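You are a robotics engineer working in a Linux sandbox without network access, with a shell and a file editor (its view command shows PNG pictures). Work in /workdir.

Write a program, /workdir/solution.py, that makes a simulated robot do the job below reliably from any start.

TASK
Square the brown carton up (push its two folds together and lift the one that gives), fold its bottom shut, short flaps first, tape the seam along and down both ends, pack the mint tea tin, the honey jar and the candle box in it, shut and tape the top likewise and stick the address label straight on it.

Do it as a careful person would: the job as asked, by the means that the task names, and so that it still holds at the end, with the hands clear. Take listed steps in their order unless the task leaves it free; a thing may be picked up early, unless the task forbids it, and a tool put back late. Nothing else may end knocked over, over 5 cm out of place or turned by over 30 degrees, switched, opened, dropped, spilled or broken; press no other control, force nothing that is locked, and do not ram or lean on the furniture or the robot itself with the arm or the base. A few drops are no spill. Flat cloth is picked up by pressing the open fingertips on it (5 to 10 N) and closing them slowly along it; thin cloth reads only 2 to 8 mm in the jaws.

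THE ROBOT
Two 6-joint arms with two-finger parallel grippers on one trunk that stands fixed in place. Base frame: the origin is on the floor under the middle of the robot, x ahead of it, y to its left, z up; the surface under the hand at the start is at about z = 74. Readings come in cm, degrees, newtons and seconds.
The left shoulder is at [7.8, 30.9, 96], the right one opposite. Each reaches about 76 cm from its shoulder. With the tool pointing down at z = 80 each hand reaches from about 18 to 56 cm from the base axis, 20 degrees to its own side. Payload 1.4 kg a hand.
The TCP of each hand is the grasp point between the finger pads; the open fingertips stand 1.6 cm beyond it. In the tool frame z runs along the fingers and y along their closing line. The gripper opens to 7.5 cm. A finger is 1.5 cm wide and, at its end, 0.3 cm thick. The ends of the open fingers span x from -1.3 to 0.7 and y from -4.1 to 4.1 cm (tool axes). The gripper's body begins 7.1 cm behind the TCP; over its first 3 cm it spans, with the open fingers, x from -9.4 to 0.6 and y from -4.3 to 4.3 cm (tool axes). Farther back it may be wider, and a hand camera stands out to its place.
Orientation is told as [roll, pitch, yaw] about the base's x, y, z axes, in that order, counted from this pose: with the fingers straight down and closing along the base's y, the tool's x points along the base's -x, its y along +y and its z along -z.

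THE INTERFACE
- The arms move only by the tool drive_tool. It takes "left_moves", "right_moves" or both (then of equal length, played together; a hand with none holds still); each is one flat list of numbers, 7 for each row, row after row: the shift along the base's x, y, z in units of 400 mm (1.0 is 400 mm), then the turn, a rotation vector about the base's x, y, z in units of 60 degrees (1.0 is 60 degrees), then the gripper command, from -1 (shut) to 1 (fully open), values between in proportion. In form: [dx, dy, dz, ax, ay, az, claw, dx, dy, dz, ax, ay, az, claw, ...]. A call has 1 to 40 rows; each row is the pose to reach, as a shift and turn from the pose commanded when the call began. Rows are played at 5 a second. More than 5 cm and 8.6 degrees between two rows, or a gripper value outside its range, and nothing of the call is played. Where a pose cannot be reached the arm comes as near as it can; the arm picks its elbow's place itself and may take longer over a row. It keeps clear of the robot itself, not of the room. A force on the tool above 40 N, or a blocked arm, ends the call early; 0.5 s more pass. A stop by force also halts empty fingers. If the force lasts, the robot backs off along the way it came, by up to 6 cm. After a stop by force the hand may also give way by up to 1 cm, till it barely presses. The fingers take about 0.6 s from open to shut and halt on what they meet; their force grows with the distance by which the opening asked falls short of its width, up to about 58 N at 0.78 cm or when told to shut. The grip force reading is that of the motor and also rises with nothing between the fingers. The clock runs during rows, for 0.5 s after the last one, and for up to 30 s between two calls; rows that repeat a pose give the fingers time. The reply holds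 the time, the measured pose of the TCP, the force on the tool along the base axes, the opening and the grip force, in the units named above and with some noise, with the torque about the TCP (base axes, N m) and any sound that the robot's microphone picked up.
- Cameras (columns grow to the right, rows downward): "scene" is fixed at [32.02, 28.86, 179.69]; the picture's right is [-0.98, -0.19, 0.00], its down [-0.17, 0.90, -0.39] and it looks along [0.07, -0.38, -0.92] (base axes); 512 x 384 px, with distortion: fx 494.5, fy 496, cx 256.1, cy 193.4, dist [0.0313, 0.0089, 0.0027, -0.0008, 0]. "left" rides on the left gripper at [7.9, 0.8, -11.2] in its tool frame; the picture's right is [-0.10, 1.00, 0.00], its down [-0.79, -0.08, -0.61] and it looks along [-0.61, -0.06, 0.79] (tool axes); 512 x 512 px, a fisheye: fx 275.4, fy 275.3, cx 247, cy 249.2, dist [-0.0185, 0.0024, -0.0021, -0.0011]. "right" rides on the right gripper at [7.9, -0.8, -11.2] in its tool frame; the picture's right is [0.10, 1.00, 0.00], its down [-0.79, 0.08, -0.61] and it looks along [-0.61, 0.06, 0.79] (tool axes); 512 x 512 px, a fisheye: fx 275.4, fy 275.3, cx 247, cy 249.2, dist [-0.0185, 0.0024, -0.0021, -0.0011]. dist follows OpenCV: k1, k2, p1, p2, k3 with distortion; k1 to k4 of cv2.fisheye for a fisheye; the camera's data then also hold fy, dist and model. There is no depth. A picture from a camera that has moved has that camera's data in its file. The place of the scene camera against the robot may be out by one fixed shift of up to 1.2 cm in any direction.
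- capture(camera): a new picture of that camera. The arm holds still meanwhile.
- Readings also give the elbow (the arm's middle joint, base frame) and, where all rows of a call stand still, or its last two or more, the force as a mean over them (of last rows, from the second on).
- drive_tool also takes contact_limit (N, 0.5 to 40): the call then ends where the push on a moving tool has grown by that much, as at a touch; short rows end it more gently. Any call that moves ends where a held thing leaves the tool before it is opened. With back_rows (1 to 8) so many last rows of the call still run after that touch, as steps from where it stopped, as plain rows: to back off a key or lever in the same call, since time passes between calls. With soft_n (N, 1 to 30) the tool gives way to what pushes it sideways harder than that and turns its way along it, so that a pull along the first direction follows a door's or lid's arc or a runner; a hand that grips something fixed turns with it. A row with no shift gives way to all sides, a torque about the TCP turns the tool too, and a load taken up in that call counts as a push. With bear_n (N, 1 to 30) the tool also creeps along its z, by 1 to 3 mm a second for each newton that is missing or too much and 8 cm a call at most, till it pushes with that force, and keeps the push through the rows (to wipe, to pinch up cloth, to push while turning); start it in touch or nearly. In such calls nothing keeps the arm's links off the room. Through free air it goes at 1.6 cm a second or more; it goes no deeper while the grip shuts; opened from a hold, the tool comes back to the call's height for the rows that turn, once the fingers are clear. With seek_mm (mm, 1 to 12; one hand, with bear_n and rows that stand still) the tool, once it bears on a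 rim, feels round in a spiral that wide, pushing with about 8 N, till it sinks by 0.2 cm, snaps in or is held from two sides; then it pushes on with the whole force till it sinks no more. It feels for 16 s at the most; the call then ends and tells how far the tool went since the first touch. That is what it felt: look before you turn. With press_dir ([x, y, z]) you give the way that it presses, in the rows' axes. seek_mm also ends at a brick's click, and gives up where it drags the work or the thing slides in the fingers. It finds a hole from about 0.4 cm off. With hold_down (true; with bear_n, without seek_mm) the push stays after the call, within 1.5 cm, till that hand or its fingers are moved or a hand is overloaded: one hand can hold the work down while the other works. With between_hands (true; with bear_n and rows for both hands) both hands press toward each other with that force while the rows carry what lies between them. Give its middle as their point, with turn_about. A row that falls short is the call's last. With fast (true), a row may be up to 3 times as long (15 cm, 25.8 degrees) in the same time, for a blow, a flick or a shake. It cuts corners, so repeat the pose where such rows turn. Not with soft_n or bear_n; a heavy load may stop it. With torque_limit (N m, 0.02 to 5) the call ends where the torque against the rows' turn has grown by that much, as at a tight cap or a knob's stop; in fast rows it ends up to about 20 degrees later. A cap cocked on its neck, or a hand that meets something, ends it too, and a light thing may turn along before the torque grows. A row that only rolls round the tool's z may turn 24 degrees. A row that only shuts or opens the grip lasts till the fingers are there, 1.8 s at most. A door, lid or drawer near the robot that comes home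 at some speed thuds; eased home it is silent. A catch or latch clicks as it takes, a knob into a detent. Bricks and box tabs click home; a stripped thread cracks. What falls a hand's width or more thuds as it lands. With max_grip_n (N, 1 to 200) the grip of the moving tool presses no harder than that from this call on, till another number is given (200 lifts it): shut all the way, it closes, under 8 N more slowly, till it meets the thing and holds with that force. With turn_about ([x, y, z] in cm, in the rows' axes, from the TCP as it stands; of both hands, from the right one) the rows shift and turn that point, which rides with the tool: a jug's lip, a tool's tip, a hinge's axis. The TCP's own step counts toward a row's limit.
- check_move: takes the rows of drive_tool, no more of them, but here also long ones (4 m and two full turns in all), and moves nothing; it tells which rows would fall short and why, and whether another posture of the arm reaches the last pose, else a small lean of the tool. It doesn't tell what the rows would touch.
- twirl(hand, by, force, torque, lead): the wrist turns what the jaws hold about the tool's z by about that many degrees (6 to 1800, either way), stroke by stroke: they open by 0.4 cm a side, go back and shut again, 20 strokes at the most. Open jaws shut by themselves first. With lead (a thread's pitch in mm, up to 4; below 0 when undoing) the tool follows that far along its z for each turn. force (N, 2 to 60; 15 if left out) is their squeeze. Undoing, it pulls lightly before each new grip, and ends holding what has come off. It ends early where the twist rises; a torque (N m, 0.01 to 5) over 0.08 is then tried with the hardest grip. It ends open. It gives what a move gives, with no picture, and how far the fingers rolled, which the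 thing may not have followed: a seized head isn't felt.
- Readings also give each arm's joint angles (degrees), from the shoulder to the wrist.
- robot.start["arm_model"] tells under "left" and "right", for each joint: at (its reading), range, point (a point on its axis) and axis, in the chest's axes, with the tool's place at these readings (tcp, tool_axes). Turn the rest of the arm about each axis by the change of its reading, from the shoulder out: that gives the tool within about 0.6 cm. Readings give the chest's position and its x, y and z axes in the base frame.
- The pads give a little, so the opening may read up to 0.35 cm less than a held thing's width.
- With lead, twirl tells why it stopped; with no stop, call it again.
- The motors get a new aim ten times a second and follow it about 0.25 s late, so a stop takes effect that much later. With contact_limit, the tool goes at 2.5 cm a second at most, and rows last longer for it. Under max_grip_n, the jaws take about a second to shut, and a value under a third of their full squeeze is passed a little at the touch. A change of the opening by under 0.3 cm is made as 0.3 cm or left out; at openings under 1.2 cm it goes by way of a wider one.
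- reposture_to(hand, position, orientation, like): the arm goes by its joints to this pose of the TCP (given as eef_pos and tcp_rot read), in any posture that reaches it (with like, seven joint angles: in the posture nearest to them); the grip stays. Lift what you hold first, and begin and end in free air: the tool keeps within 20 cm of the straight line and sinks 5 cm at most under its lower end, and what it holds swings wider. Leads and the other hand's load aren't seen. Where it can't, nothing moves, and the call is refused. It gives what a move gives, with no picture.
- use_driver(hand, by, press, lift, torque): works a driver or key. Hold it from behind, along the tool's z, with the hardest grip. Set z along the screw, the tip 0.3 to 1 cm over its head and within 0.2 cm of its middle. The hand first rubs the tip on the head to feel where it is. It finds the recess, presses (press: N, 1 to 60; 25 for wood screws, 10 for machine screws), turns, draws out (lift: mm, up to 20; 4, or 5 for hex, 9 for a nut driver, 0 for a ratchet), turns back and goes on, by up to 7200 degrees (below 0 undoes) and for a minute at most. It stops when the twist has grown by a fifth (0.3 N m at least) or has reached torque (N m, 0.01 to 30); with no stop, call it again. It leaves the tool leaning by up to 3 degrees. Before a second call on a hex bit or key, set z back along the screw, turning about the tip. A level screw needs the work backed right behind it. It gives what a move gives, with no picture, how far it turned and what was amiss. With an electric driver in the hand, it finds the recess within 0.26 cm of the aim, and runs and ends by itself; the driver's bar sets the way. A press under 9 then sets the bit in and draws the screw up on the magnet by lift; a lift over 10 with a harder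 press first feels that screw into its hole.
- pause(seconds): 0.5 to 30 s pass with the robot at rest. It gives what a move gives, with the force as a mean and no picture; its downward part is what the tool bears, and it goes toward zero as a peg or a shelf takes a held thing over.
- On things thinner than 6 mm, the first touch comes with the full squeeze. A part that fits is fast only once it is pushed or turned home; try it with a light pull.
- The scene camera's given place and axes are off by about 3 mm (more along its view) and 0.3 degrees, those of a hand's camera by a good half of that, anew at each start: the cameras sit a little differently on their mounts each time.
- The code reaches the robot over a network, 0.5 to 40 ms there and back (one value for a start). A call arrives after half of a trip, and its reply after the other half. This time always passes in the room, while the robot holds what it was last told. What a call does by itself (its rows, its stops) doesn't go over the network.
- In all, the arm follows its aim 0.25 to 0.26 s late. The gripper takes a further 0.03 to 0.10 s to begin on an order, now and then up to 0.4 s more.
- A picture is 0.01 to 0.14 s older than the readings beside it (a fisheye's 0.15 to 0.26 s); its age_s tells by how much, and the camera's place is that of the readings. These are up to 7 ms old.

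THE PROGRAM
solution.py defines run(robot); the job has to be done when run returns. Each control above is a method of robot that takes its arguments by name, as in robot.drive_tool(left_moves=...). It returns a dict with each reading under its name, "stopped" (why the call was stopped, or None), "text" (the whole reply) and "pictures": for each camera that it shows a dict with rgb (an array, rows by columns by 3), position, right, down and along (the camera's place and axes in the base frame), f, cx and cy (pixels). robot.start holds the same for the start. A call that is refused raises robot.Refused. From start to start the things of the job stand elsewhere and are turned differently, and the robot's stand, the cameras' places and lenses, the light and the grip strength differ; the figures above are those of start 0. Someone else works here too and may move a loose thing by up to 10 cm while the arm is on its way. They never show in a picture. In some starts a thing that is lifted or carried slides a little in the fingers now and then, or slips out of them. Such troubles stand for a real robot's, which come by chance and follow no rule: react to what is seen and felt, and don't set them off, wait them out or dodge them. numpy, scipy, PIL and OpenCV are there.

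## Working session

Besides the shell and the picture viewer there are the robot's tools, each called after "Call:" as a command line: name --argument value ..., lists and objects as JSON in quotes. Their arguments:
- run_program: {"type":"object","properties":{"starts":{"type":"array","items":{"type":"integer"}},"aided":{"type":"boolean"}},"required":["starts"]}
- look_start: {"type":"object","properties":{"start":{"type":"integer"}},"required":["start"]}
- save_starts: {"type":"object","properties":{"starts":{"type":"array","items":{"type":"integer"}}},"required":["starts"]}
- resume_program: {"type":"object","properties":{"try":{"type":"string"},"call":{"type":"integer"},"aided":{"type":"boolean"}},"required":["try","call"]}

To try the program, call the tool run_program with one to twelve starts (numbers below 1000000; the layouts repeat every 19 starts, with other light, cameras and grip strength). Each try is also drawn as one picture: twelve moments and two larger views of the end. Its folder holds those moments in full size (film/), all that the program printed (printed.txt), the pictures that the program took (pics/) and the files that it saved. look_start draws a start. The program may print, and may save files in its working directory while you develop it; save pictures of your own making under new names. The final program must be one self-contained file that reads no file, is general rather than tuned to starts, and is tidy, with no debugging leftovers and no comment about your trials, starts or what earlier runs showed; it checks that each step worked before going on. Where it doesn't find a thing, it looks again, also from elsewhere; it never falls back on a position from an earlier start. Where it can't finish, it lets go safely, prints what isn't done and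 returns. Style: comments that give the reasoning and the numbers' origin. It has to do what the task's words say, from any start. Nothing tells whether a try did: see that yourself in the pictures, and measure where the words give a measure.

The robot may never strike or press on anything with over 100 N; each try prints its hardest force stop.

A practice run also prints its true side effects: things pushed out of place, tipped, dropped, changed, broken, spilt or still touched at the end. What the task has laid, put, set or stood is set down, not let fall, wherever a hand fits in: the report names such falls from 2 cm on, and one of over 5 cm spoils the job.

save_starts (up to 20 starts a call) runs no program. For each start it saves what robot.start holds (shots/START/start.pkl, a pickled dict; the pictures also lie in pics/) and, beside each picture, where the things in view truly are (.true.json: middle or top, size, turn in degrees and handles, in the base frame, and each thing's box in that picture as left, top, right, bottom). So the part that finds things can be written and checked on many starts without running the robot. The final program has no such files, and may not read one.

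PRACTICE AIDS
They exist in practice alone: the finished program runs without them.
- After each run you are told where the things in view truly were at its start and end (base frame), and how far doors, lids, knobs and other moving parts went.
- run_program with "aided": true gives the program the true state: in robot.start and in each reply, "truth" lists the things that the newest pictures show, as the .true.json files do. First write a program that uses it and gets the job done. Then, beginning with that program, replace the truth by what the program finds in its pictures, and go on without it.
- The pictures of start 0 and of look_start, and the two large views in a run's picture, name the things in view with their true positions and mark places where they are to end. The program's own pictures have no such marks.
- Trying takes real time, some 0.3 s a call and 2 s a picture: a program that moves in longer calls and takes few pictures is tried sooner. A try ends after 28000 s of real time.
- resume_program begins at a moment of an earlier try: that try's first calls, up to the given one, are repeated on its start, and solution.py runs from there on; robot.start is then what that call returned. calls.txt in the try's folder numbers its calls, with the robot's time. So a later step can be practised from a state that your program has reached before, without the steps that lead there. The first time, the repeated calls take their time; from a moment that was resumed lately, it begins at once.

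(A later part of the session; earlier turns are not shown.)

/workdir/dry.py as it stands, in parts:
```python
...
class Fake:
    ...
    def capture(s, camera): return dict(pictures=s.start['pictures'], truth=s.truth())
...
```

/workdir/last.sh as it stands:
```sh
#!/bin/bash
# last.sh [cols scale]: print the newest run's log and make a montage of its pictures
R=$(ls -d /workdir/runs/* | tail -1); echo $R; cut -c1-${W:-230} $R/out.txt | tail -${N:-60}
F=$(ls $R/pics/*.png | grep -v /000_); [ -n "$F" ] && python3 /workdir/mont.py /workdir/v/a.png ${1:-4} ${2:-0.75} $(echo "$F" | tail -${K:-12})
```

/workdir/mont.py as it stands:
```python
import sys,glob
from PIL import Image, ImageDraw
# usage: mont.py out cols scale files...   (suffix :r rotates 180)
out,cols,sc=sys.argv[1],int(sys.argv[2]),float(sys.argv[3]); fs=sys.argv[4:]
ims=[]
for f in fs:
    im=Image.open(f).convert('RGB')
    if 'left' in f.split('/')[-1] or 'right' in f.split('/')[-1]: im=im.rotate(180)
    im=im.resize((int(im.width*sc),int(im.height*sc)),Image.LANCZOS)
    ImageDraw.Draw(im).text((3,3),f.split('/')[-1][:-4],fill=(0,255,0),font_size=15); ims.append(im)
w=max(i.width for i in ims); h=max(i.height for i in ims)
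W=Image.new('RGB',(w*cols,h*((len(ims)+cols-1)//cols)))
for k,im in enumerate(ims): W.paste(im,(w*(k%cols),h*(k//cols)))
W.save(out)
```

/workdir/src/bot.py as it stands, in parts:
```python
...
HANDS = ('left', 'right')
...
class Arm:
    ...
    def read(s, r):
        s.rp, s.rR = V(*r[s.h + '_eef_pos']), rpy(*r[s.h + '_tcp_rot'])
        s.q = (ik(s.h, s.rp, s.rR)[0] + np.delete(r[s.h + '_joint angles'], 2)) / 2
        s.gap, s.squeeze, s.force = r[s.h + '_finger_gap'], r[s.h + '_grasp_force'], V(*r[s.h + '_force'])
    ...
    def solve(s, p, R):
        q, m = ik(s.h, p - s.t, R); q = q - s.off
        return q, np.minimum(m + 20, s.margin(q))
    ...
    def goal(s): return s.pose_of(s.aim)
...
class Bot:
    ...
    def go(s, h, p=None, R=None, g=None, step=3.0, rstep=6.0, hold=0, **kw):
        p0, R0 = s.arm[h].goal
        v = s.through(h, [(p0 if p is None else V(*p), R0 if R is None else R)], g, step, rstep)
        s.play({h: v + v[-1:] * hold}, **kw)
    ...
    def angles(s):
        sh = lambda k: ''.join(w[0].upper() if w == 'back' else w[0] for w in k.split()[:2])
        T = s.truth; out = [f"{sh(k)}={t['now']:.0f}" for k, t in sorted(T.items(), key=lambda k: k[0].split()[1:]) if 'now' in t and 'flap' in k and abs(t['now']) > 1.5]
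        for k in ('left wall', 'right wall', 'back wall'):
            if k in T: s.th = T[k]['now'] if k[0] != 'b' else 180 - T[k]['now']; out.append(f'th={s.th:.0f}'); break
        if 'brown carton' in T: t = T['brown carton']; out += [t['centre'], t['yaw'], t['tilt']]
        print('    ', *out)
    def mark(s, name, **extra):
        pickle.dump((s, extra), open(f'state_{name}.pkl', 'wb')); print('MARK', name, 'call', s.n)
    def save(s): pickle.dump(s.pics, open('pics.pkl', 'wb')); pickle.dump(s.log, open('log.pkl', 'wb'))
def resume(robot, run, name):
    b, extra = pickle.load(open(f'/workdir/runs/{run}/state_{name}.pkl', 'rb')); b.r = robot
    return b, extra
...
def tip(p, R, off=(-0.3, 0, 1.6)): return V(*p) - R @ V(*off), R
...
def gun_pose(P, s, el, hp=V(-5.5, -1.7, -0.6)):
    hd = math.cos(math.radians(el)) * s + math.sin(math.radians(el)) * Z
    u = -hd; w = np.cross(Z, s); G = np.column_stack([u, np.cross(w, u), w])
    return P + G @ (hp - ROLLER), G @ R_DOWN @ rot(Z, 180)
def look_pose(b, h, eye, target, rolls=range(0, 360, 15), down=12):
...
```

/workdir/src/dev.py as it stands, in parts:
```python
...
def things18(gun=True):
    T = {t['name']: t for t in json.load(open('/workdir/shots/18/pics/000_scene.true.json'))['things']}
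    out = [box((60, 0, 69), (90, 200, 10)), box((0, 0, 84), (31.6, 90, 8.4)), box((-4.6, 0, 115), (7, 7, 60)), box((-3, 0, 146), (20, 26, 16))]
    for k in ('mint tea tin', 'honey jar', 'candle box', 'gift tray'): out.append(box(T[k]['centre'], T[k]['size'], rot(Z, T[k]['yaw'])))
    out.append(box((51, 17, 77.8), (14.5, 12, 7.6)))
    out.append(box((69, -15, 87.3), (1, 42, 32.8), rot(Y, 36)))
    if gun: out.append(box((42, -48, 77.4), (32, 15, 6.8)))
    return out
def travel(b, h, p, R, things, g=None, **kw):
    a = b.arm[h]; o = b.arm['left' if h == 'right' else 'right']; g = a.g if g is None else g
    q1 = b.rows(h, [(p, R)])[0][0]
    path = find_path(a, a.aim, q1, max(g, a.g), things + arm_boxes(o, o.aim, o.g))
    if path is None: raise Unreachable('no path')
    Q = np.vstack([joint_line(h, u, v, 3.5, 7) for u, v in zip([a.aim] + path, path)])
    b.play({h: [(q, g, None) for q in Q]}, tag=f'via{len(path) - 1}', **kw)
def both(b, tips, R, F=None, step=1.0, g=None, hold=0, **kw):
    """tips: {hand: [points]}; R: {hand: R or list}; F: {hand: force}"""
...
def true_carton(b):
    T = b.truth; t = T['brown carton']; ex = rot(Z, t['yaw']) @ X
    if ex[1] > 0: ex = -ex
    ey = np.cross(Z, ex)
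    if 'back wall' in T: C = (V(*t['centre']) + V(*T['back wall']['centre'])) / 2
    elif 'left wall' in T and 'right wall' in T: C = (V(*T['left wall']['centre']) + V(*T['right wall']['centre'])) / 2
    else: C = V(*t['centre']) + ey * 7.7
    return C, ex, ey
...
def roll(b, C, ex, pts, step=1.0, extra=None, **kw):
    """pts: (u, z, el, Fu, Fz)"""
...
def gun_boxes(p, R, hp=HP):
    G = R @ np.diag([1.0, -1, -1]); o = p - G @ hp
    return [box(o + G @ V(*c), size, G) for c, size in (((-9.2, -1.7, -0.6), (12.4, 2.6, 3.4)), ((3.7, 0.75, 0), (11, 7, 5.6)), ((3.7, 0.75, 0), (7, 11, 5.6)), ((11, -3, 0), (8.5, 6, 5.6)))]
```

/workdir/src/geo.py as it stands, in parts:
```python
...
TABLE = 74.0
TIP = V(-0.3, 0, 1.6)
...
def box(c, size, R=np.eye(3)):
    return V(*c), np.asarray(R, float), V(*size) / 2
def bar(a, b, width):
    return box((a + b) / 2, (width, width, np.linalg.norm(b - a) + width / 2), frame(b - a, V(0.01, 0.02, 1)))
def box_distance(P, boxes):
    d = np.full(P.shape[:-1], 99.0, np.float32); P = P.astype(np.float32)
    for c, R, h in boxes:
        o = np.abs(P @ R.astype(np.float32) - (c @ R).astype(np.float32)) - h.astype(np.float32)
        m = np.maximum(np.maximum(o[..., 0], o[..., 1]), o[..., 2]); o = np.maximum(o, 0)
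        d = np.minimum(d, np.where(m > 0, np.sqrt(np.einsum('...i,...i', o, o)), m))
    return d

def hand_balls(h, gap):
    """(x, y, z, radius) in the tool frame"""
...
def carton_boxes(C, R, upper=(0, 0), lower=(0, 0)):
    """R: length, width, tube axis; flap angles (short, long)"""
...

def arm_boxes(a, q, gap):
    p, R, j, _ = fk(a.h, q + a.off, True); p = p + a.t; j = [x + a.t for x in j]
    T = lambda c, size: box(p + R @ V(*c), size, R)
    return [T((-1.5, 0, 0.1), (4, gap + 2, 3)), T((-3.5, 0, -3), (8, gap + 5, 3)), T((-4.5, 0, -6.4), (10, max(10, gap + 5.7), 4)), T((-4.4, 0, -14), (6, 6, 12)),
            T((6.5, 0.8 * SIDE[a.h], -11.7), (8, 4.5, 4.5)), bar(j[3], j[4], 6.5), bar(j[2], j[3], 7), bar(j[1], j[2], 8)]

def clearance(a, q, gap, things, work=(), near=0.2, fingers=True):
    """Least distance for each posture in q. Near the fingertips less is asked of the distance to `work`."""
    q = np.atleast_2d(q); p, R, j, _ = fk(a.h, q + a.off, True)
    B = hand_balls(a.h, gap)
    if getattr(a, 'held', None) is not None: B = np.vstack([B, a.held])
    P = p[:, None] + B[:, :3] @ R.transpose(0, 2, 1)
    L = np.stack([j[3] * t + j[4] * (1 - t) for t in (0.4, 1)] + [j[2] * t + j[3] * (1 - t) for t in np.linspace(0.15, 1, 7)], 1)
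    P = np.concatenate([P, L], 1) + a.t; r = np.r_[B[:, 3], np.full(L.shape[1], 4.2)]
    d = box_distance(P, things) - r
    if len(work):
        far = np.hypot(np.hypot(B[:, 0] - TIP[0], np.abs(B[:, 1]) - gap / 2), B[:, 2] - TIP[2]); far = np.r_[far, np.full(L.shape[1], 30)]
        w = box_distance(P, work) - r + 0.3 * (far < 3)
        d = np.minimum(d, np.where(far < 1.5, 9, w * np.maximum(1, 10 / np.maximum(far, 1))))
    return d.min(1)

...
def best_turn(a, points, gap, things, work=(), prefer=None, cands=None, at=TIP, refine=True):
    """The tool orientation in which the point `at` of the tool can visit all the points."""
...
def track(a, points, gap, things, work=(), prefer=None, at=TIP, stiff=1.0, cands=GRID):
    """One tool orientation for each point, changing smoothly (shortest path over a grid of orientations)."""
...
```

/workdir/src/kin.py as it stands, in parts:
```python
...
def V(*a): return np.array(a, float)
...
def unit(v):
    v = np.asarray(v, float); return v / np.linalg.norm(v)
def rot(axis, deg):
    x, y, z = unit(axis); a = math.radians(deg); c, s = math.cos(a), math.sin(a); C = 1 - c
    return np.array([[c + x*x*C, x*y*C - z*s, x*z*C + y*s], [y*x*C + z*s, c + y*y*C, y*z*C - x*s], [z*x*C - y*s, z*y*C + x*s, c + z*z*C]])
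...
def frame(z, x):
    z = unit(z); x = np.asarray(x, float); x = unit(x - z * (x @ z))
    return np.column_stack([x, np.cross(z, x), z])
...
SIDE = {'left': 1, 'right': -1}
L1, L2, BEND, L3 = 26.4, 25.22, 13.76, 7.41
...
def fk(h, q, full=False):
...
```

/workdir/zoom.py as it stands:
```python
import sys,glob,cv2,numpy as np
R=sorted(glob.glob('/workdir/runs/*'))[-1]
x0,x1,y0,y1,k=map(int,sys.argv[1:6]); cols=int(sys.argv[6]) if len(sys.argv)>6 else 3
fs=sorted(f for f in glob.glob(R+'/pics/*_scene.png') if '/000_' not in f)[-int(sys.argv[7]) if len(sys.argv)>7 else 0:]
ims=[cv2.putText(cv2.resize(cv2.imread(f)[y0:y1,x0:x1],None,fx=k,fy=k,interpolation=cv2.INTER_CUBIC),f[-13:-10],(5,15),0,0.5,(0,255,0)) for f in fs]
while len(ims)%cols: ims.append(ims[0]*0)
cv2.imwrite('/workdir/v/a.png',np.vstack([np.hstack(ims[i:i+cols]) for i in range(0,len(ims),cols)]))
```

View /workdir/v/a.png

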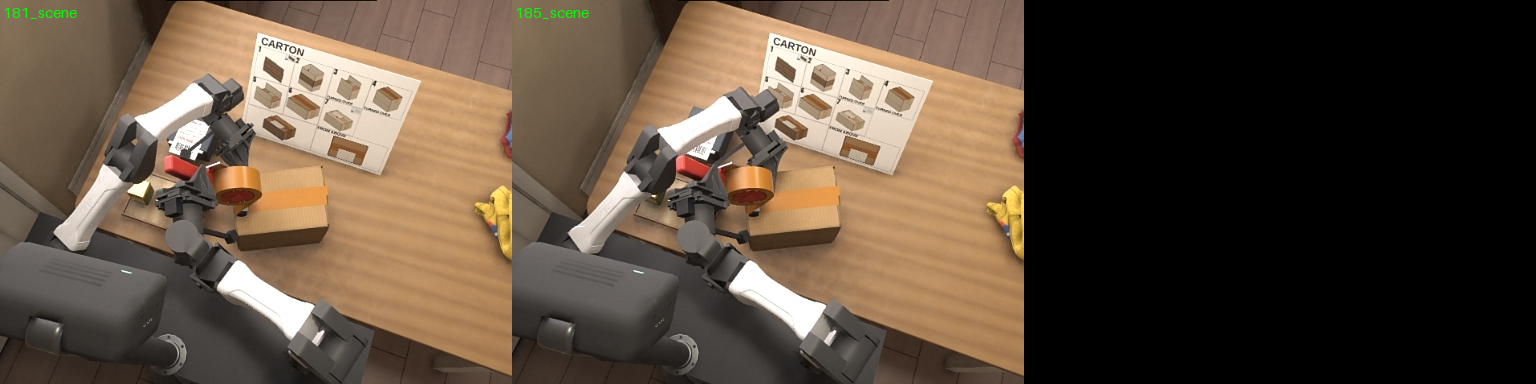

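```bash
cd /workdir && cat > src/exp.py <<'E'
from dev import *
def run(robot):
    b, e = resume(robot, '044_start18', 'taped')
    try:
        T = things18(False); C, ex, ey = true_carton(b); Rc = np.column_stack([ex, ey, Z]); K = carton_boxes(C, Rc, (90, 90)); a = b.arm['right']; l = b.arm['left']
        O = []; el = 55
        for u, z, e in ((-10, 6.3, 58), (-14.5, 6.3, el), (-14.5, 3, el), (-12.6, 0, el), (-15, 1, el)):
            p, R = gun_pose(C + ex * u + Z * z, -ex, e); O += arm_boxes(a, a.solve(p, R)[0], 2.2) + gun_boxes(p, R)
        P = C - ex * 2 + ey * 1.5 + Z * 5.3
        s, R, m, c = best_turn(l, [P, P + Z * 2 + ey * 5], 0, T + O, K); print(C, m, c, Rc.T @ R[:, 2])
        travel(b, 'left', *tip(P + Z * 2 + ey * 8, R), T + K, g=0)
        travel(b, 'right', *gun_pose(C - ex * 6 + Z * 9, -ex, 70), T + K)
        roll(b, C, ex, [(-6, 7, 70, 0, 0), (-6, 6.3, 70, 0, -5), (-10, 6.3, 58, -0.7, -5)], step=0.6)
        both(b, {'left': [P + Z * 2, P + Z * 0.7, P]}, {'left': R}, {'left': [Z * 0, Z * 0, -Z * 11]}, step=0.7); b.capture('scene'); b.mark('brace', C=C, ex=ex)
        roll(b, C, ex, [(-11, 6.6, el, 0, 0), (-14.5, 6.6, el, 0, 0), (-14.3, 3.5, el, 0, 0)], step=0.7)
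        roll(b, C, ex, [(-12.6, 3.5, el, 6, 0)], step=0.3); b.angles()
        for z in (2.3, 1.1, -0.1): roll(b, C, ex, [(-12.6, z, el, 6, -0.7)], step=0.4)
        b.angles(); b.capture('scene')
        roll(b, C, ex, [(-14, 0, el, 0, 0), (-15.5, 1, el + 2, 0, 0)])
        roll(b, C, ex, [(-17, 5, 65, 0, 0), (-17, 12, 75, 0, 0)]); b.angles(); b.mark('cut', C=C, ex=ex)
        b.go('left', *tip(P + Z * 2 + ey * 8, R), step=1)
        travel(b, 'right', V(39, -56.2, 92), rpy(0, 0, 225), T + K); b.capture('scene')
        travel(b, 'left', *look_pose(b, 'left', C - ex * 30 + Z * 14, C - ex * 11, down=25), T + K); b.capture('left'); b.mark('taped', C=C, ex=ex)
    finally: b.save()
E
python3 dry.py
```

```text
Traceback (most recent call last):
  File "/workdir/src/exp.py", line 11, in run
    travel(b, 'left', *tip(P + Z * 2 + ey * 8, R), T + K, g=0)
    ~~~~~~^^^^^^^^^^^^^^^^^^^^^^^^^^^^^^^^^^^^^^^^^^^^^^^^^^^^
  File "/workdir/src/dev.py", line 14, in travel
    q1 = b.rows(h, [(p, R)])[0][0]
  File "/workdir/src/bot.py", line 106, in rows
    if m < 0: raise Unreachable(f'{h} cannot reach {p} {to_rpy(R)} q={q}')
bot.Unreachable: left cannot reach [46.93 -4.54 94.03] [-48.93 -56.73 -58.62] q=[ 24.39  69.66  20.16  82.53  20.01 -55.11]
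```

```bash
cd /workdir && sed -i 's/\[P, P + Z \* 2 + ey \* 5\]/[P, P + Z * 2 + ey * 6]/; s/P + Z \* 2 + ey \* 8/P + Z * 2 + ey * 6/g' src/exp.py && python3 dry.py
```

```text
MARK brace call 149
MARK cut call 157
MARK taped call 162
DRY OK
```

Call:
resume_program --try "044_start18" --call 144 --aided true

```text
start 18: the program ran to its end; ended at 368 s after 18 calls; force stops 0; side effects: parcel gun is still touched; picture: runs/046_start18/film.png
truly, at the start (base frame, cm): brown carton middle [40.7, -8.1, 74.2], turned -85.0 degrees; mint tea tin middle [31.5, 24.4, 78.0], turned -90.0 degrees; brown carton inside top [36.5, -8.5, 81.8], turned -85.0 degrees; honey jar middle [31.5, 17.0, 77.8], turned -90.0 degrees; candle box middle [31.5, 9.6, 77.1], turned 0.0 degrees; address label middle [49.4, 17.0, 81.5], turned -90.0 degrees; brown carton front bottom flap middle [32.1, -8.8, 74.2], turned to 0.0 degrees (shut 90.0, open 0.0); brown carton left bottom flap middle [32.2, -5.3, 74.8], turned to 0.0 degrees (shut 90.0, open 0.0); brown carton left wall middle [40.4, -4.6, 74.8], turned to 2.0 degrees (shut 90.0, open 0.0); brown carton back bottom flap middle [33.3, -23.8, 75.1], turned to 0.0 degrees (shut 90.0, open 0.0); brown carton back wall middle [41.9, -23.1, 75.1], turned to 178.0 degrees (shut 90.0, open 0.0); brown carton left top flap middle [48.7, -4.0, 74.8], turned to 0.0 degrees (shut 90.0, open 0.0); brown carton front top flap middle [49.3, -7.4, 74.2], turned to 0.0 degrees (shut 90.0, open 0.0); brown carton back top flap middle [50.5, -22.4, 75.1], turned to 0.0 degrees (shut 90.0, open 0.0); gift tray middle [31.5, 17.0, 74.7], turned -90.0 degrees; leaflet middle [69.0, -15.0, 87.3], turned -90.0 degrees
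truly, at the end (base frame, cm): brown carton middle [35.4, -19.3, 86.4], turned -47.0 degrees; brown carton inside top [41.1, -14.0, 90.6], turned -47.0 degrees; candle box middle [31.5, 9.6, 77.1], turned 0.0 degrees; address label middle [49.4, 17.0, 81.5], turned -90.0 degrees; red tape gun middle [41.5, -50.7, 91.8], turned 44.0 degrees; brown carton left bottom flap middle [36.1, -8.9, 90.2], turned to 99.0 degrees (shut 90.0, open 0.0); brown carton left wall middle [33.6, -6.1, 86.4], turned to 87.5 degrees (shut 90.0, open 0.0); brown carton front bottom flap middle [38.2, -16.6, 91.2], turned to 90.5 degrees (shut 90.0, open 0.0); brown carton back bottom flap middle [44.3, -11.8, 91.2], turned to 90.4 degrees (shut 90.0, open 0.0); brown carton left top flap middle [33.7, -6.1, 78.2], turned to 1.3 degrees (shut 90.0, open 0.0); brown carton back wall middle [47.1, -9.2, 86.4], turned to 92.5 degrees (shut 90.0, open 0.0); brown carton right bottom flap middle [46.4, -19.5, 90.5], turned to 94.9 degrees (shut 90.0, open 0.0); brown carton front top flap middle [35.5, -19.2, 77.8], turned to 0.4 degrees (shut 90.0, open 0.0); brown carton back top flap middle [47.1, -9.2, 77.8], turned to 0.2 degrees (shut 90.0, open 0.0); gift tray middle [31.5, 17.0, 74.7], turned -90.0 degrees; yellow t-shirt middle [56.7, -73.6, 76.3], its own corners (two of the hem, then the upper outer ends) [[58.7, -82.5, 74.2], [64.6, -75.5, 75.5], [65.5, -68.1, 75.1], [46.6, -77.1, 74.1]], the middle of its top edge [60.0, -62.9, 75.4], 24% lying open
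truly, parts that move: brown carton front bottom flap turns from 90 (shut) to 0 (open) degrees: 0 at the start, 0 to 90.5 on the way, 90.5 at the end; brown carton left bottom flap turns from 90 (shut) to 0 (open) degrees: 0 at the start, 0 to 99 on the way, 99 at the end; brown carton left wall turns from 90 (shut) to 0 (open) degrees: 2 at the start, 2 to 87.5 on the way, 87.5 at the end; brown carton back bottom flap turns from 90 (shut) to 0 (open) degrees: 0 at the start, 0 to 90.4 on the way, 90.4 at the end; brown carton back wall turns from 90 (shut) to 0 (open) degrees: 178 at the start, 92.5 to 178 on the way, 92.5 at the end; brown carton left top flap turns from 90 (shut) to 0 (open) degrees: 0 at the start, 0 to 1.3 on the way, 1.3 at the end; brown carton front top flap turns from 90 (shut) to 0 (open) degrees: 0 at the start, 0 to 1.6 on the way, 0.4 at the end; brown carton back top flap turns from 90 (shut) to 0 (open) degrees: 0 at the start, -0.2 to 2.2 on the way, 0.2 at the end
wall 78
```

```bash
cd /workdir && K=4 N=64 W=110 ./last.sh 4 0.75 | grep -v '^\[.* r .*gap'
```

```text
/workdir/runs/046_start18
[ 40.45 -13.7   86.4 ] 13.164646555521735 0.9356445789337158 [ 0.46 -0.8  -0.38]
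[145] via0 l 45.3 -5.8 94.1 e -0.1 0.3 -0.7 r 1 0 1 F -10 1 -2
   !! None ['heard: rip, rip']
     roller [-10.18   0.45   7.02] want (-10, 6.3, 58, -0.7, -5)
[148]  l 40.7 -9.7 92.1 e -0.1 0.1 -0.1 r 1 2 0 F 0 2 15
     Bb=90 lb=99 fb=90 rb=95 th=88 [34.4, -18.4, 86.4] -50.0 90
MARK brace call 149
   !! None ['the left forearm leant on something, up to 7 N']
     roller [-14.26   0.21   3.64] want (-14.3, 3.5, 55, 0, 0)
   !! None ['heard: snap']
     roller [-11.47  -0.65   3.57] want (-12.6, 3.5, 55, 6, 0)
     Bb=90 lb=99 fb=90 rb=95 th=88 [35.3, -19.1, 86.4] -47.0 90
     roller [-11.56  -0.48   2.49] want (-12.6, 2.3, 55, 6, -0.7)
     roller [-11.58  -0.44   1.47] want (-12.6, 1.1, 55, 6, -0.7)
     roller [-11.35  -0.71  -0.16] want (-12.6, -0.1, 55, 6, -0.7)
     Bb=90 lb=99 fb=90 rb=95 th=88 [35.5, -19.3, 86.4] -47.0 90
     roller [-15.37   0.06   0.91] want (-15.5, 1, 57, 0, 0)
     roller [-17.12   0.14  11.9 ] want (-17, 12, 75, 0, 0)
     Bb=90 lb=99 fb=90 rb=95 th=88 [35.4, -19.3, 86.4] -47.0 90
MARK cut call 157
[158]  l 45.3 -5.8 94.1 e 0.3 0.1 -0.2 r 0 -1 0 F -10 2 -1
[161] via0 l 29.8 -0.9 97.1 e -0.5 0.0 -0.1 r 0 1 -2 F 2 -3 2
MARK taped call 162
```

View /workdir/v/a.png

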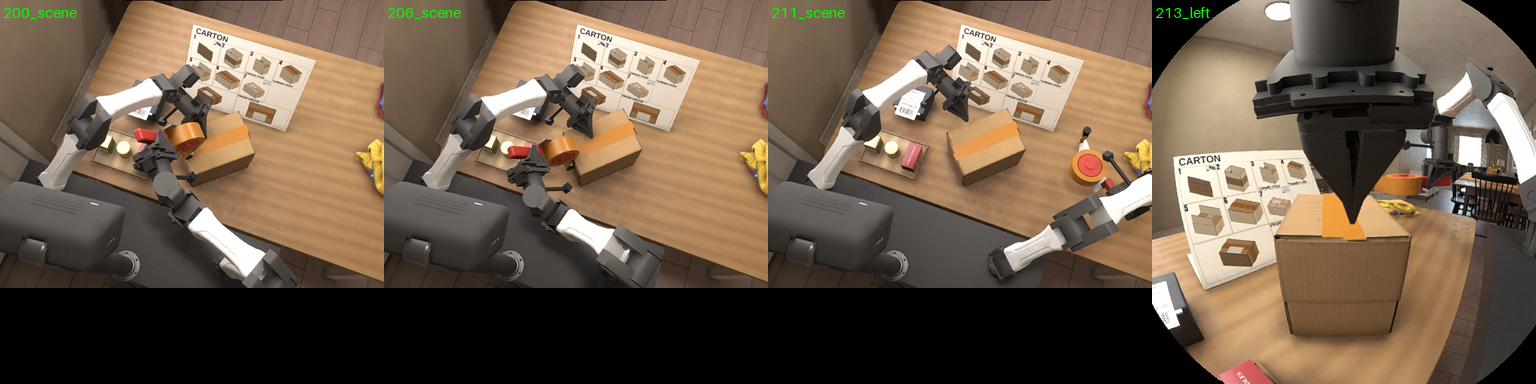

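```bash
cd /workdir && python3 zoom.py 70 350 80 290 3 2 3; python3 - <<'E'
import cv2
im=cv2.imread('/workdir/v/a.png'); cv2.imwrite('/workdir/v/a.png',im[:630])
E
grep -n "^\[150\|^\[151" runs/046_start18/out.txt
```

```text
10:[150]  r 26.2 4.2 107.9 e 0.2 0.1 0.1 r -0 -0 -0 F -0 0 -1 gap 2.17
13:[151]  r 27.3 2.9 107.9 e -0.0 -0.1 -0.5 r -4 -1 -1 F -5 8 -2 gap 2.2
```

View /workdir/v/a.png

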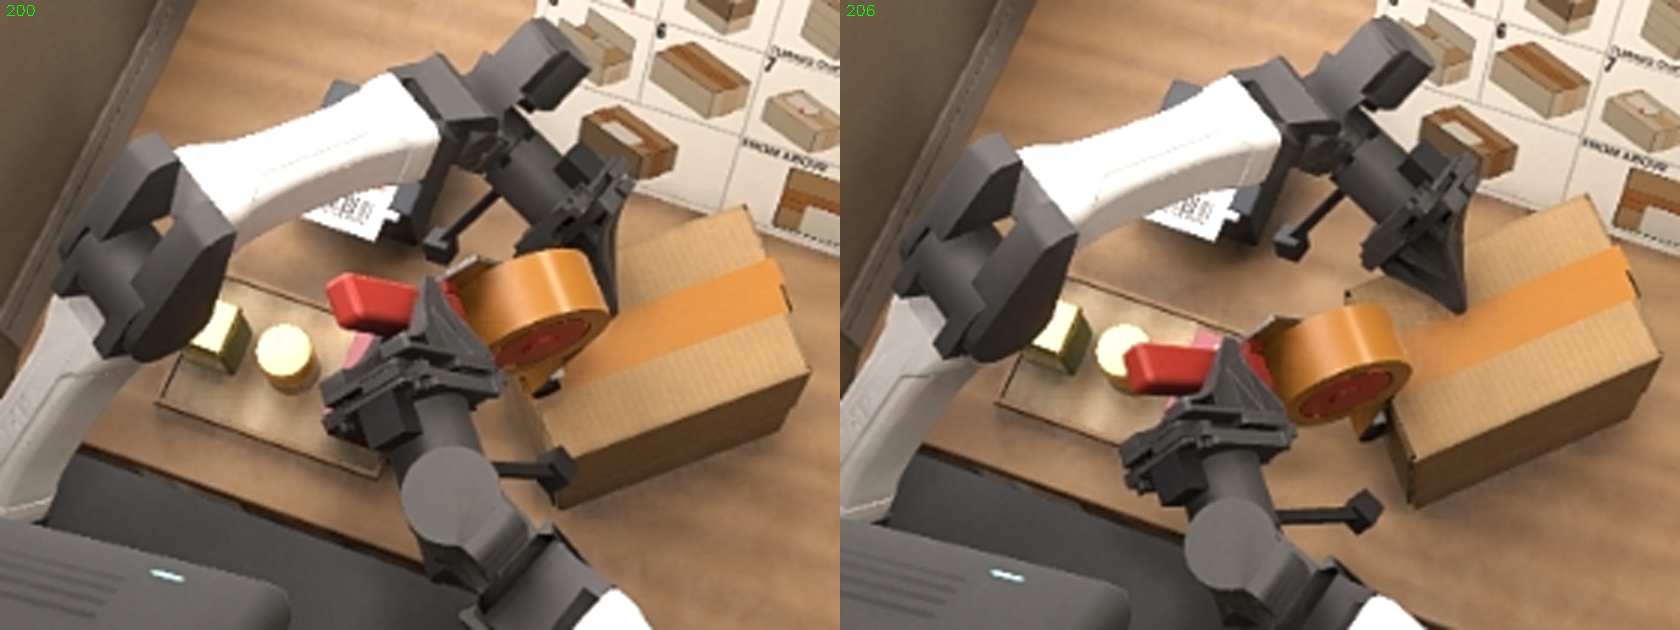

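```bash
cd /workdir && cat > src/exp.py <<'E'
from dev import *
def run(robot):
    b, e = resume(robot, '046_start18', 'brace')
    try:
        T = things18(False); C, ex, ey = true_carton(b); Rc = np.column_stack([ex, ey, Z]); K = carton_boxes(C, Rc, (90, 90)); a = b.arm['right']; l = b.arm['left']
        el = 36
        for u, z, e in ((-14.5, 6.3, el), (-14.5, 3, el), (-12.6, 0, el), (-15, 1, 60)):
            p, R = gun_pose(C + ex * u + Z * z, -ex, e); q, m = a.solve(p, R); print(m, clearance(a, q, 2.2, T + arm_boxes(l, l.q, 0)))
        brace = lambda f: {'left': [(l.aim, 0, -Z * 12 - ex * f)]}
        roll(b, C, ex, [(-10.5, 6.8, 50, 0, 0), (-14.5, 6.8, el, 0, 0), (-14.3, 3.8, el, 0, 0)], step=0.7)
        roll(b, C, ex, [(-12.6, 3.8, el, 5.5, 0)], step=0.3, extra=brace(3)); b.angles()
        for z in (2.3, 1.1, -0.1): roll(b, C, ex, [(-12.6, z, el, 5.5, -0.7)], step=0.4)
        b.angles(); b.capture('scene')
        for e in (44, 50, 56): roll(b, C, ex, [(-12.6, 0, e, 4, 0)])
        roll(b, C, ex, [(-14, 0, 56, 0, 0), (-15.5, 1, 58, 0, 0)], extra=brace(0))
        roll(b, C, ex, [(-17, 5, 65, 0, 0), (-17, 12, 75, 0, 0)]); b.angles(); b.mark('cut', C=C, ex=ex)
        b.go('left', l.goal[0] + Z * 2, step=1); b.go('left', l.goal[0] + ey * 6, step=1)
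        travel(b, 'right', V(39, -56.2, 92), rpy(0, 0, 225), T + K)
        travel(b, 'left', *look_pose(b, 'left', C - ex * 30 + Z * 14, C - ex * 11, down=25), T + K); b.capture('left')
        b.go('right', (39, -56.2, 76.5), step=2); a.load = a.held = None; b.go('right', g=6, hold=2); b.go('right', (39, -56.2, 90))
        travel(b, 'right', *look_pose(b, 'right', C + ex * 26 + Z * 16 - ey * 12, C + ex * 11, down=25), things18() + K); b.capture('right'); b.capture('scene'); b.mark('taped', C=C, ex=ex)
    finally: b.save()
E
python3 dry.py
```

```text
29.54478978171224 [1.18]
25.650504593118896 [1.11]
16.89441784274908 [2.09]
30.673033341701398 [2.97]
MARK cut call 160
MARK taped call 171
DRY OK
```

Call:
resume_program --try "046_start18" --call 149 --aided true

```text
start 18: the program ran to its end; ended at 382 s after 22 calls; force stops 0; side effects: none; picture: runs/047_start18/film.png
truly, at the start (base frame, cm): brown carton middle [40.7, -8.1, 74.2], turned -85.0 degrees; mint tea tin middle [31.5, 24.4, 78.0], turned -90.0 degrees; brown carton inside top [36.5, -8.5, 81.8], turned -85.0 degrees; honey jar middle [31.5, 17.0, 77.8], turned -90.0 degrees; candle box middle [31.5, 9.6, 77.1], turned 0.0 degrees; address label middle [49.4, 17.0, 81.5], turned -90.0 degrees; brown carton front bottom flap middle [32.1, -8.8, 74.2], turned to 0.0 degrees (shut 90.0, open 0.0); brown carton left bottom flap middle [32.2, -5.3, 74.8], turned to 0.0 degrees (shut 90.0, open 0.0); brown carton left wall middle [40.4, -4.6, 74.8], turned to 2.0 degrees (shut 90.0, open 0.0); brown carton back bottom flap middle [33.3, -23.8, 75.1], turned to 0.0 degrees (shut 90.0, open 0.0); brown carton back wall middle [41.9, -23.1, 75.1], turned to 178.0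 degrees (shut 90.0, open 0.0); brown carton left top flap middle [48.7, -4.0, 74.8], turned to 0.0 degrees (shut 90.0, open 0.0); brown carton front top flap middle [49.3, -7.4, 74.2], turned to 0.0 degrees (shut 90.0, open 0.0); brown carton back top flap middle [50.5, -22.4, 75.1], turned to 0.0 degrees (shut 90.0, open 0.0); gift tray middle [31.5, 17.0, 74.7], turned -90.0 degrees; leaflet middle [69.0, -15.0, 87.3], turned -90.0 degrees
truly, at the end (base frame, cm): brown carton middle [34.3, -18.5, 86.4], turned -50.0 degrees; brown carton inside top [40.2, -13.6, 90.6], turned -50.0 degrees; candle box middle [31.5, 9.6, 77.1], turned 0.0 degrees; address label middle [49.4, 17.0, 81.5], turned -90.0 degrees; brown carton left bottom flap middle [35.5, -8.2, 90.2], turned to 99.0 degrees (shut 90.0, open 0.0); brown carton left wall middle [33.2, -5.2, 86.4], turned to 87.5 degrees (shut 90.0, open 0.0); brown carton right wall middle [47.6, -22.3, 86.4], turned to 87.5 degrees (shut 90.0, open 0.0); brown carton right bottom flap middle [45.3, -19.3, 90.5], turned to 94.9 degrees (shut 90.0, open 0.0); brown carton right top flap middle [47.6, -22.4, 78.2], turned to -0.0 degrees (shut 90.0, open 0.0); brown carton front bottom flap middle [37.3, -16.0, 91.2], turned to 90.4 degrees (shut 90.0, open 0.0); brown carton back bottom flap middle [43.6, -11.6, 91.2], turned to 90.4 degrees (shut 90.0, open 0.0); brown carton left top flap middle [33.3, -5.3, 78.2], turned to 1.3 degrees (shut 90.0, open 0.0); red tape gun middle [41.9, -50.5, 76.9], turned 46.0 degrees; brown carton back wall middle [46.5, -9.1, 86.4], turned to 92.5 degrees (shut 90.0, open 0.0); brown carton front top flap middle [34.4, -18.4, 77.8], turned to 1.6 degrees (shut 90.0, open 0.0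); brown carton back top flap middle [46.5, -9.1, 77.8], turned to -0.5 degrees (shut 90.0, open 0.0)
truly, parts that move: brown carton front bottom flap turns from 90 (shut) to 0 (open) degrees: 0 at the start, 0 to 90.5 on the way, 90.4 at the end; brown carton left bottom flap turns from 90 (shut) to 0 (open) degrees: 0 at the start, 0 to 99 on the way, 99 at the end; brown carton left wall turns from 90 (shut) to 0 (open) degrees: 2 at the start, 2 to 87.5 on the way, 87.5 at the end; brown carton back bottom flap turns from 90 (shut) to 0 (open) degrees: 0 at the start, 0 to 90.4 on the way, 90.4 at the end; brown carton back wall turns from 90 (shut) to 0 (open) degrees: 178 at the start, 92.5 to 178 on the way, 92.5 at the end; brown carton left top flap turns from 90 (shut) to 0 (open) degrees: 0 at the start, 0 to 1.3 on the way, 1.3 at the end; brown carton front top flap turns from 90 (shut) to 0 (open) degrees: 0 at the start, 0 to 1.6 on the way, 1.6 at the end; brown carton back top flap turns from 90 (shut) to 0 (open) degrees: 0 at the start, -0.5 to 0.1 on the way, -0.5 at the end
wall 68
```

```bash
cd /workdir && K=4 N=64 W=110 ./last.sh 4 0.75 | grep -v '^\[.* r .*gap'
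```

```text
/workdir/runs/047_start18
29.54478978171224 [1.18]
25.650504593118896 [1.11]
16.89441784274908 [2.09]
30.673033341701398 [2.97]
   !! None ['the left forearm leant on something, up to 16 N']
     roller [-14.17  -0.11   3.73] want (-14.3, 3.8, 36, 0, 0)
[151]  l 40.7 -9.7 92.1 e -0.3 0.2 -0.3 r 0 2 0 F -2 0 13
   !! None ['heard: rip']
     roller [-12.62  -0.33   4.04] want (-12.6, 3.8, 36, 5.5, 0)
     Bb=90 lb=99 fb=90 rb=95 th=88 [34.4, -18.5, 86.4] -50.0 90
     roller [-12.64  -0.25   2.64] want (-12.6, 2.3, 36, 5.5, -0.7)
   !! None ['heard: rip']
     roller [-12.71  -0.15   1.4 ] want (-12.6, 1.1, 36, 5.5, -0.7)
     roller [-12.76  -0.08   0.19] want (-12.6, -0.1, 36, 5.5, -0.7)
     Bb=90 lb=99 fb=90 rb=95 th=88 [34.4, -18.5, 86.4] -50.0 90
     roller [-12.7    0.17   0.38] want (-12.6, 0, 44, 4, 0)
   !! None ['heard: snap']
     roller [-12.53   0.22   0.49] want (-12.6, 0, 50, 4, 0)
     roller [-12.53   0.34   0.59] want (-12.6, 0, 56, 4, 0)
[159]  l 40.7 -9.7 92.1 e -0.2 0.1 -0.2 r 0 2 0 F -4 3 14
     roller [-15.57   0.17   1.1 ] want (-15.5, 1, 58, 0, 0)
     roller [-17.08   0.1   11.97] want (-17, 12, 75, 0, 0)
     Bb=90 lb=99 fb=90 rb=95 th=88 [34.3, -18.5, 86.4] -50.0 90
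MARK cut call 160
[161]  l 40.7 -9.7 94.1 e -0.1 -0.2 -0.1 r -0 0 0 F -1 -0 -3
[162]  l 45.3 -5.8 94.1 e 0.3 0.2 -0.3 r 0 -0 0 F -10 2 -2
[164] via0 l 29.8 -0.9 97.1 e -0.4 0.2 -0.2 r 0 1 -2 F 3 -3 1
[167]  r 39.0 -56.2 76.5 e 0.3 0.2 -0.1 r 1 -1 -0 F -1 0 2
[168]  r 39.0 -56.2 90.0 e 0.6 -0.2 0.3 r -0 -2 -0 F 0 1 -1
[169] via0 r 44.0 -34.1 91.4 e -0.4 -0.0 -0.4 r -1 1 1 F 0 -1 1
MARK taped call 171
```

View /workdir/v/a.png

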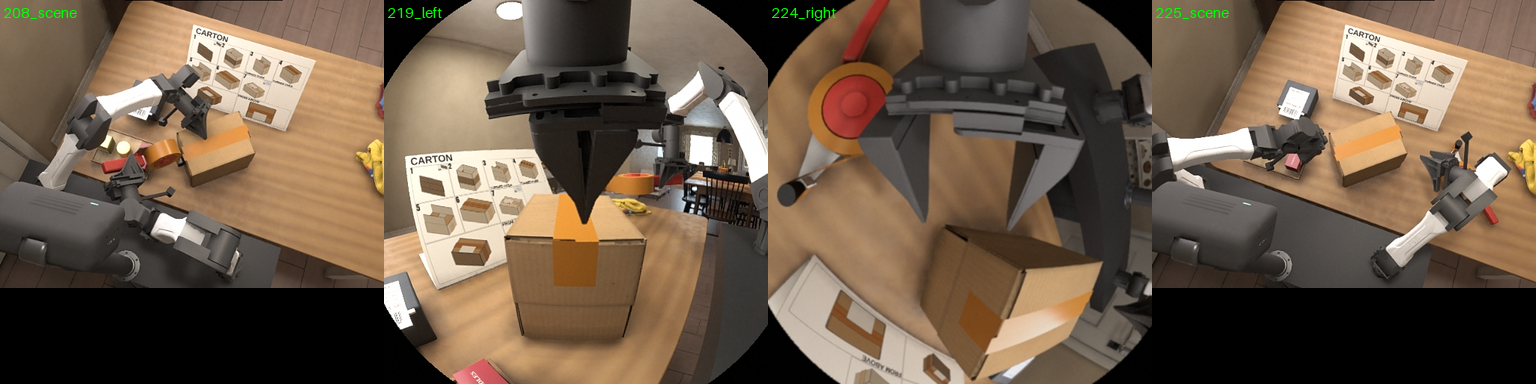

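```bash
cd /workdir && cat > t.py <<'E'
import sys; sys.path.insert(0,'/workdir/src')
from dev import *
import cv2
b,e=resume(None,'046_start18','brace'); T=things18(False); a=b.arm['right']; l=b.arm['left']
C, ex, ey = true_carton(b); Rc = np.column_stack([ex, ey, Z]); K = carton_boxes(C, Rc, (90, 90))
p,R,j,_=fk('left',l.q+l.off,True); print('joints',[x.round(0) for x in j],'tool',Rc.T@R)
B=hand_balls('left',0); P=p+l.t+B[:,:3]@R.T
for name,bx in (('carton',K),('room',T)):
    d=box_distance(P,bx)-B[:,3]; d[np.linalg.norm(B[:,:3]-TIP,axis=1)<3]=9; print(name,d.min(),B[d.argmin()])
for u,z,el in ((-10,6.5,58),(-10.5,6.8,50),(-12.5,6.8,43),(-14.5,6.8,36),(-14.3,3.8,36)):
    G=gun_boxes(*gun_pose(C+ex*u+Z*z,-ex,el)); d=box_distance(P,G)-B[:,3]; print(u,d.min(),B[d.argmin()],clearance(l,l.q,0,G))
im=cv2.imread('runs/047_start18/pics/224_right.png')[290:510,190:460]; i2=cv2.imread('runs/047_start18/pics/219_left.png')[250:470,130:400]
cv2.imwrite('v/a.png',cv2.resize(np.hstack([im,i2]),None,fx=2.5,fy=2.5,interpolation=cv2.INTER_CUBIC))
E
python3 t.py
```

```text
joints [array([ 6., 30., 96.]), array([ 8., 29., 96.]), array([ 24.,  19., 114.]), array([ 44.,   5., 108.]), array([ 47.,   3., 101.]), array([ 47.,   3., 101.])] tool [[-0.63  0.63  0.45]
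 [ 0.02  0.59 -0.81]
 [-0.78 -0.5  -0.38]]
carton 0.1622879058122635 [ 0.3   1.55 -1.6   0.  ]
room 7.822558784484864 [  8.3   0.8 -11.7   2.6]
-10 0.9436840534210205 [-0.3 -4.2 -5.3  0.8] [0.94]
-10.5 0.9436840534210205 [-0.3 -4.2 -5.3  0.8] [0.94]
-12.5 0.9747361660003662 [-0.3 -4.2 -5.3  0.8] [0.97]
-14.5 2.4159366607666017 [-0.3 -4.2 -5.3  0.8] [1.56]
-14.3 3.2348687171936037 [-0.3 -4.2 -5.3  0.8] [2.48]
```

View /workdir/v/a.png

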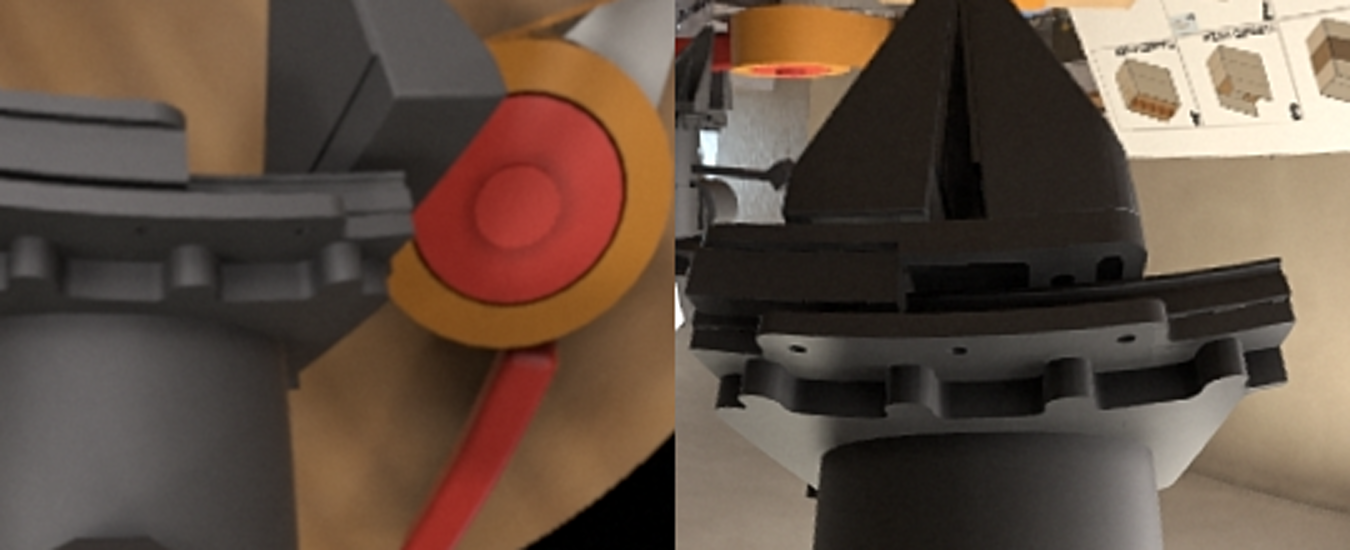

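```bash
cd /workdir && python3 - <<'E'
import cv2,numpy as np
im=cv2.imread('runs/047_start18/pics/224_right.png')[::-1,::-1][290:510,190:460]; i2=cv2.imread('runs/047_start18/pics/219_left.png')[::-1,::-1][250:470,130:400]
cv2.imwrite('v/a.png',cv2.resize(np.hstack([im,i2]),None,fx=2.2,fy=2.2,interpolation=cv2.INTER_CUBIC))
E
```

```text
(no output)
```

View /workdir/v/a.png

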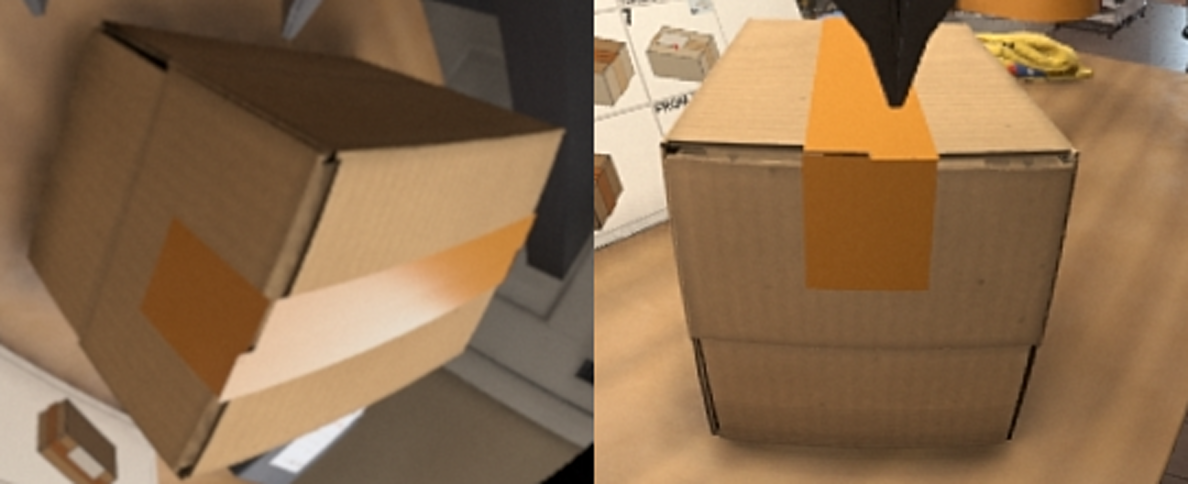

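```bash
cd /workdir && python3 - <<'E'
s=open('src/geo.py').read()
s=s.replace('''def arm_boxes(a, q, gap):
    p, R, j, _ = fk(a.h, q + a.off, True); p = p + a.t; j = [x + a.t for x in j]''','''def knee(j, ax):
    d = j[3] - j[2]; c, s = math.cos(math.radians(BEND)), math.sin(math.radians(BEND))
    return j[3] - (d * c + np.cross(ax[1], d) * s) * c

def arm_boxes(a, q, gap):
    p, R, j, ax = fk(a.h, q + a.off, True); p = p + a.t; j = [x + a.t for x in j]; k = knee(j, ax)''')
s=s.replace("bar(j[2], j[3], 7), bar(j[1], j[2], 8)]","bar(k, j[3], 7), box((j[2] + k) / 2, (10, 10, 15), frame(k - j[2], ax[1])), bar(j[1], j[2], 7.5)]")
s=s.replace("q = np.atleast_2d(q); p, R, j, _ = fk(a.h, q + a.off, True)","q = np.atleast_2d(q); p, R, j, ax = fk(a.h, q + a.off, True); k = knee(j, ax)")
s=s.replace("[j[2] * t + j[3] * (1 - t) for t in np.linspace(0.15, 1, 7)], 1)","[k * t + j[3] * (1 - t) for t in (0.17, 0.34, 0.5, 0.67, 0.84)] + [j[1] * t + j[2] * (1 - t) for t in (0.2, 0.4, 0.6)] + [j[2], k], 1)")
s=s.replace("r = np.r_[B[:, 3], np.full(L.shape[1], 4.2)]","r = np.r_[B[:, 3], np.full(L.shape[1] - 2, 4.2), 6, 6]")
open('src/geo.py','w').write(s)
E
cat >> src/dev.py <<'E'
def flip_path(C0, yaw0, C1, yaw1, v=5.0, w=2.3, sink=0.8):
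    """centre of the clamp and yaw along the flip"""
    ey0, ey1 = rot(Z, yaw0) @ Y, rot(Z, yaw1) @ Y
    P0 = C0 - ey0 * v - Z * w; E = C1 - ey1 * 7.85; E[2] = TABLE
    r = math.hypot(7.85 + v, 5.2 + w); a1 = math.degrees(math.atan2(7.85 + v, 5.2 + w)); top = math.hypot(7.85 + v, 12.3 - w) + 1.5
    arc = lambda a, s: E + ey1 * r * math.sin(math.radians(a)) + Z * (r * math.cos(math.radians(a)) - s)
    A = arc(-22, 0)
    out = [(P0, yaw0), (V(*P0[:2], TABLE + top) + ey0 * 2, yaw0), (V(*A[:2], TABLE + top), yaw1)]
    return out + [(arc(a, s), yaw1) for a, s in ((-22, 0.3), (0, sink), (20, sink), (40, sink), (a1, 0.3))]
def flip_turns(b, path, T, limit=45):
    out = {}
    for h in HANDS:
        pts, work = [], []
        for P, yaw in path:
            Rc = rot(Z, yaw); pts.append(P - Rc[:, 0] * SIDE[h] * 11.4); work.append([box(P, (22.8, 30, 32), Rc)])
        ns = [rot(Z, y) @ X * SIDE[h] for _, y in path]; n = unit(ns[0] + ns[-1])
        Rs, m, c = track(b.arm[h], pts, 0, T, work, prefer=lambda Rs: -3 * (np.degrees(np.arccos(Rs[:, :, 2] @ n)) / limit) ** 2, stiff=3)
        out[h] = pts, Rs
        print('  flip', h, None if Rs is None else ([int(np.degrees(np.arccos(R[:, 2] @ n))) for R, n in zip(Rs, ns)], int(m), round(float(c), 1)))
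    return out
E
cat > t.py <<'E'
import sys; sys.path.insert(0,'/workdir/src')
from dev import *
b,e=resume(None,'047_start18','taped'); T=things18()
for C0,y0,C1,y1 in (((40.4,-13.7),-50,(40,-14),-50),((40.4,-13.7),-50,(40,-14),-65),((37,-18),-45,(37,-18),-45),((37,-18),-55,(38,-14),-60)):
    print(C0,y0,C1,y1); flip_turns(b,flip_path(V(*C0,86.4),y0,V(*C1,79),y1),T)
E
python3 t.py
```

```text
(40.4, -13.7) -50 (40, -14) -50
  flip left ([33, 24, 35, 43, 33, 24, 24, 30], 15, 1.6)
  flip right ([44, 43, 53, 53, 43, 43, 43, 43], 11, -0.6)
(40.4, -13.7) -50 (40, -14) -65
  flip left ([35, 24, 23, 23, 23, 20, 24, 37], 11, 1.6)
  flip right ([33, 43, 52, 52, 34, 34, 34, 34], 5, 0.2)
(37, -18) -45 (37, -18) -45
  flip left ([37, 27, 37, 50, 37, 37, 31, 31], 23, 0.2)
  flip right ([53, 47, 71, 67, 54, 46, 46, 46], 6, -3.6)
(37, -18) -55 (38, -14) -60
  flip left ([32, 21, 20, 31, 30, 30, 30, 41], 6, 1.2)
  flip right ([42, 40, 56, 55, 37, 37, 37, 37], 6, -0.8)
```

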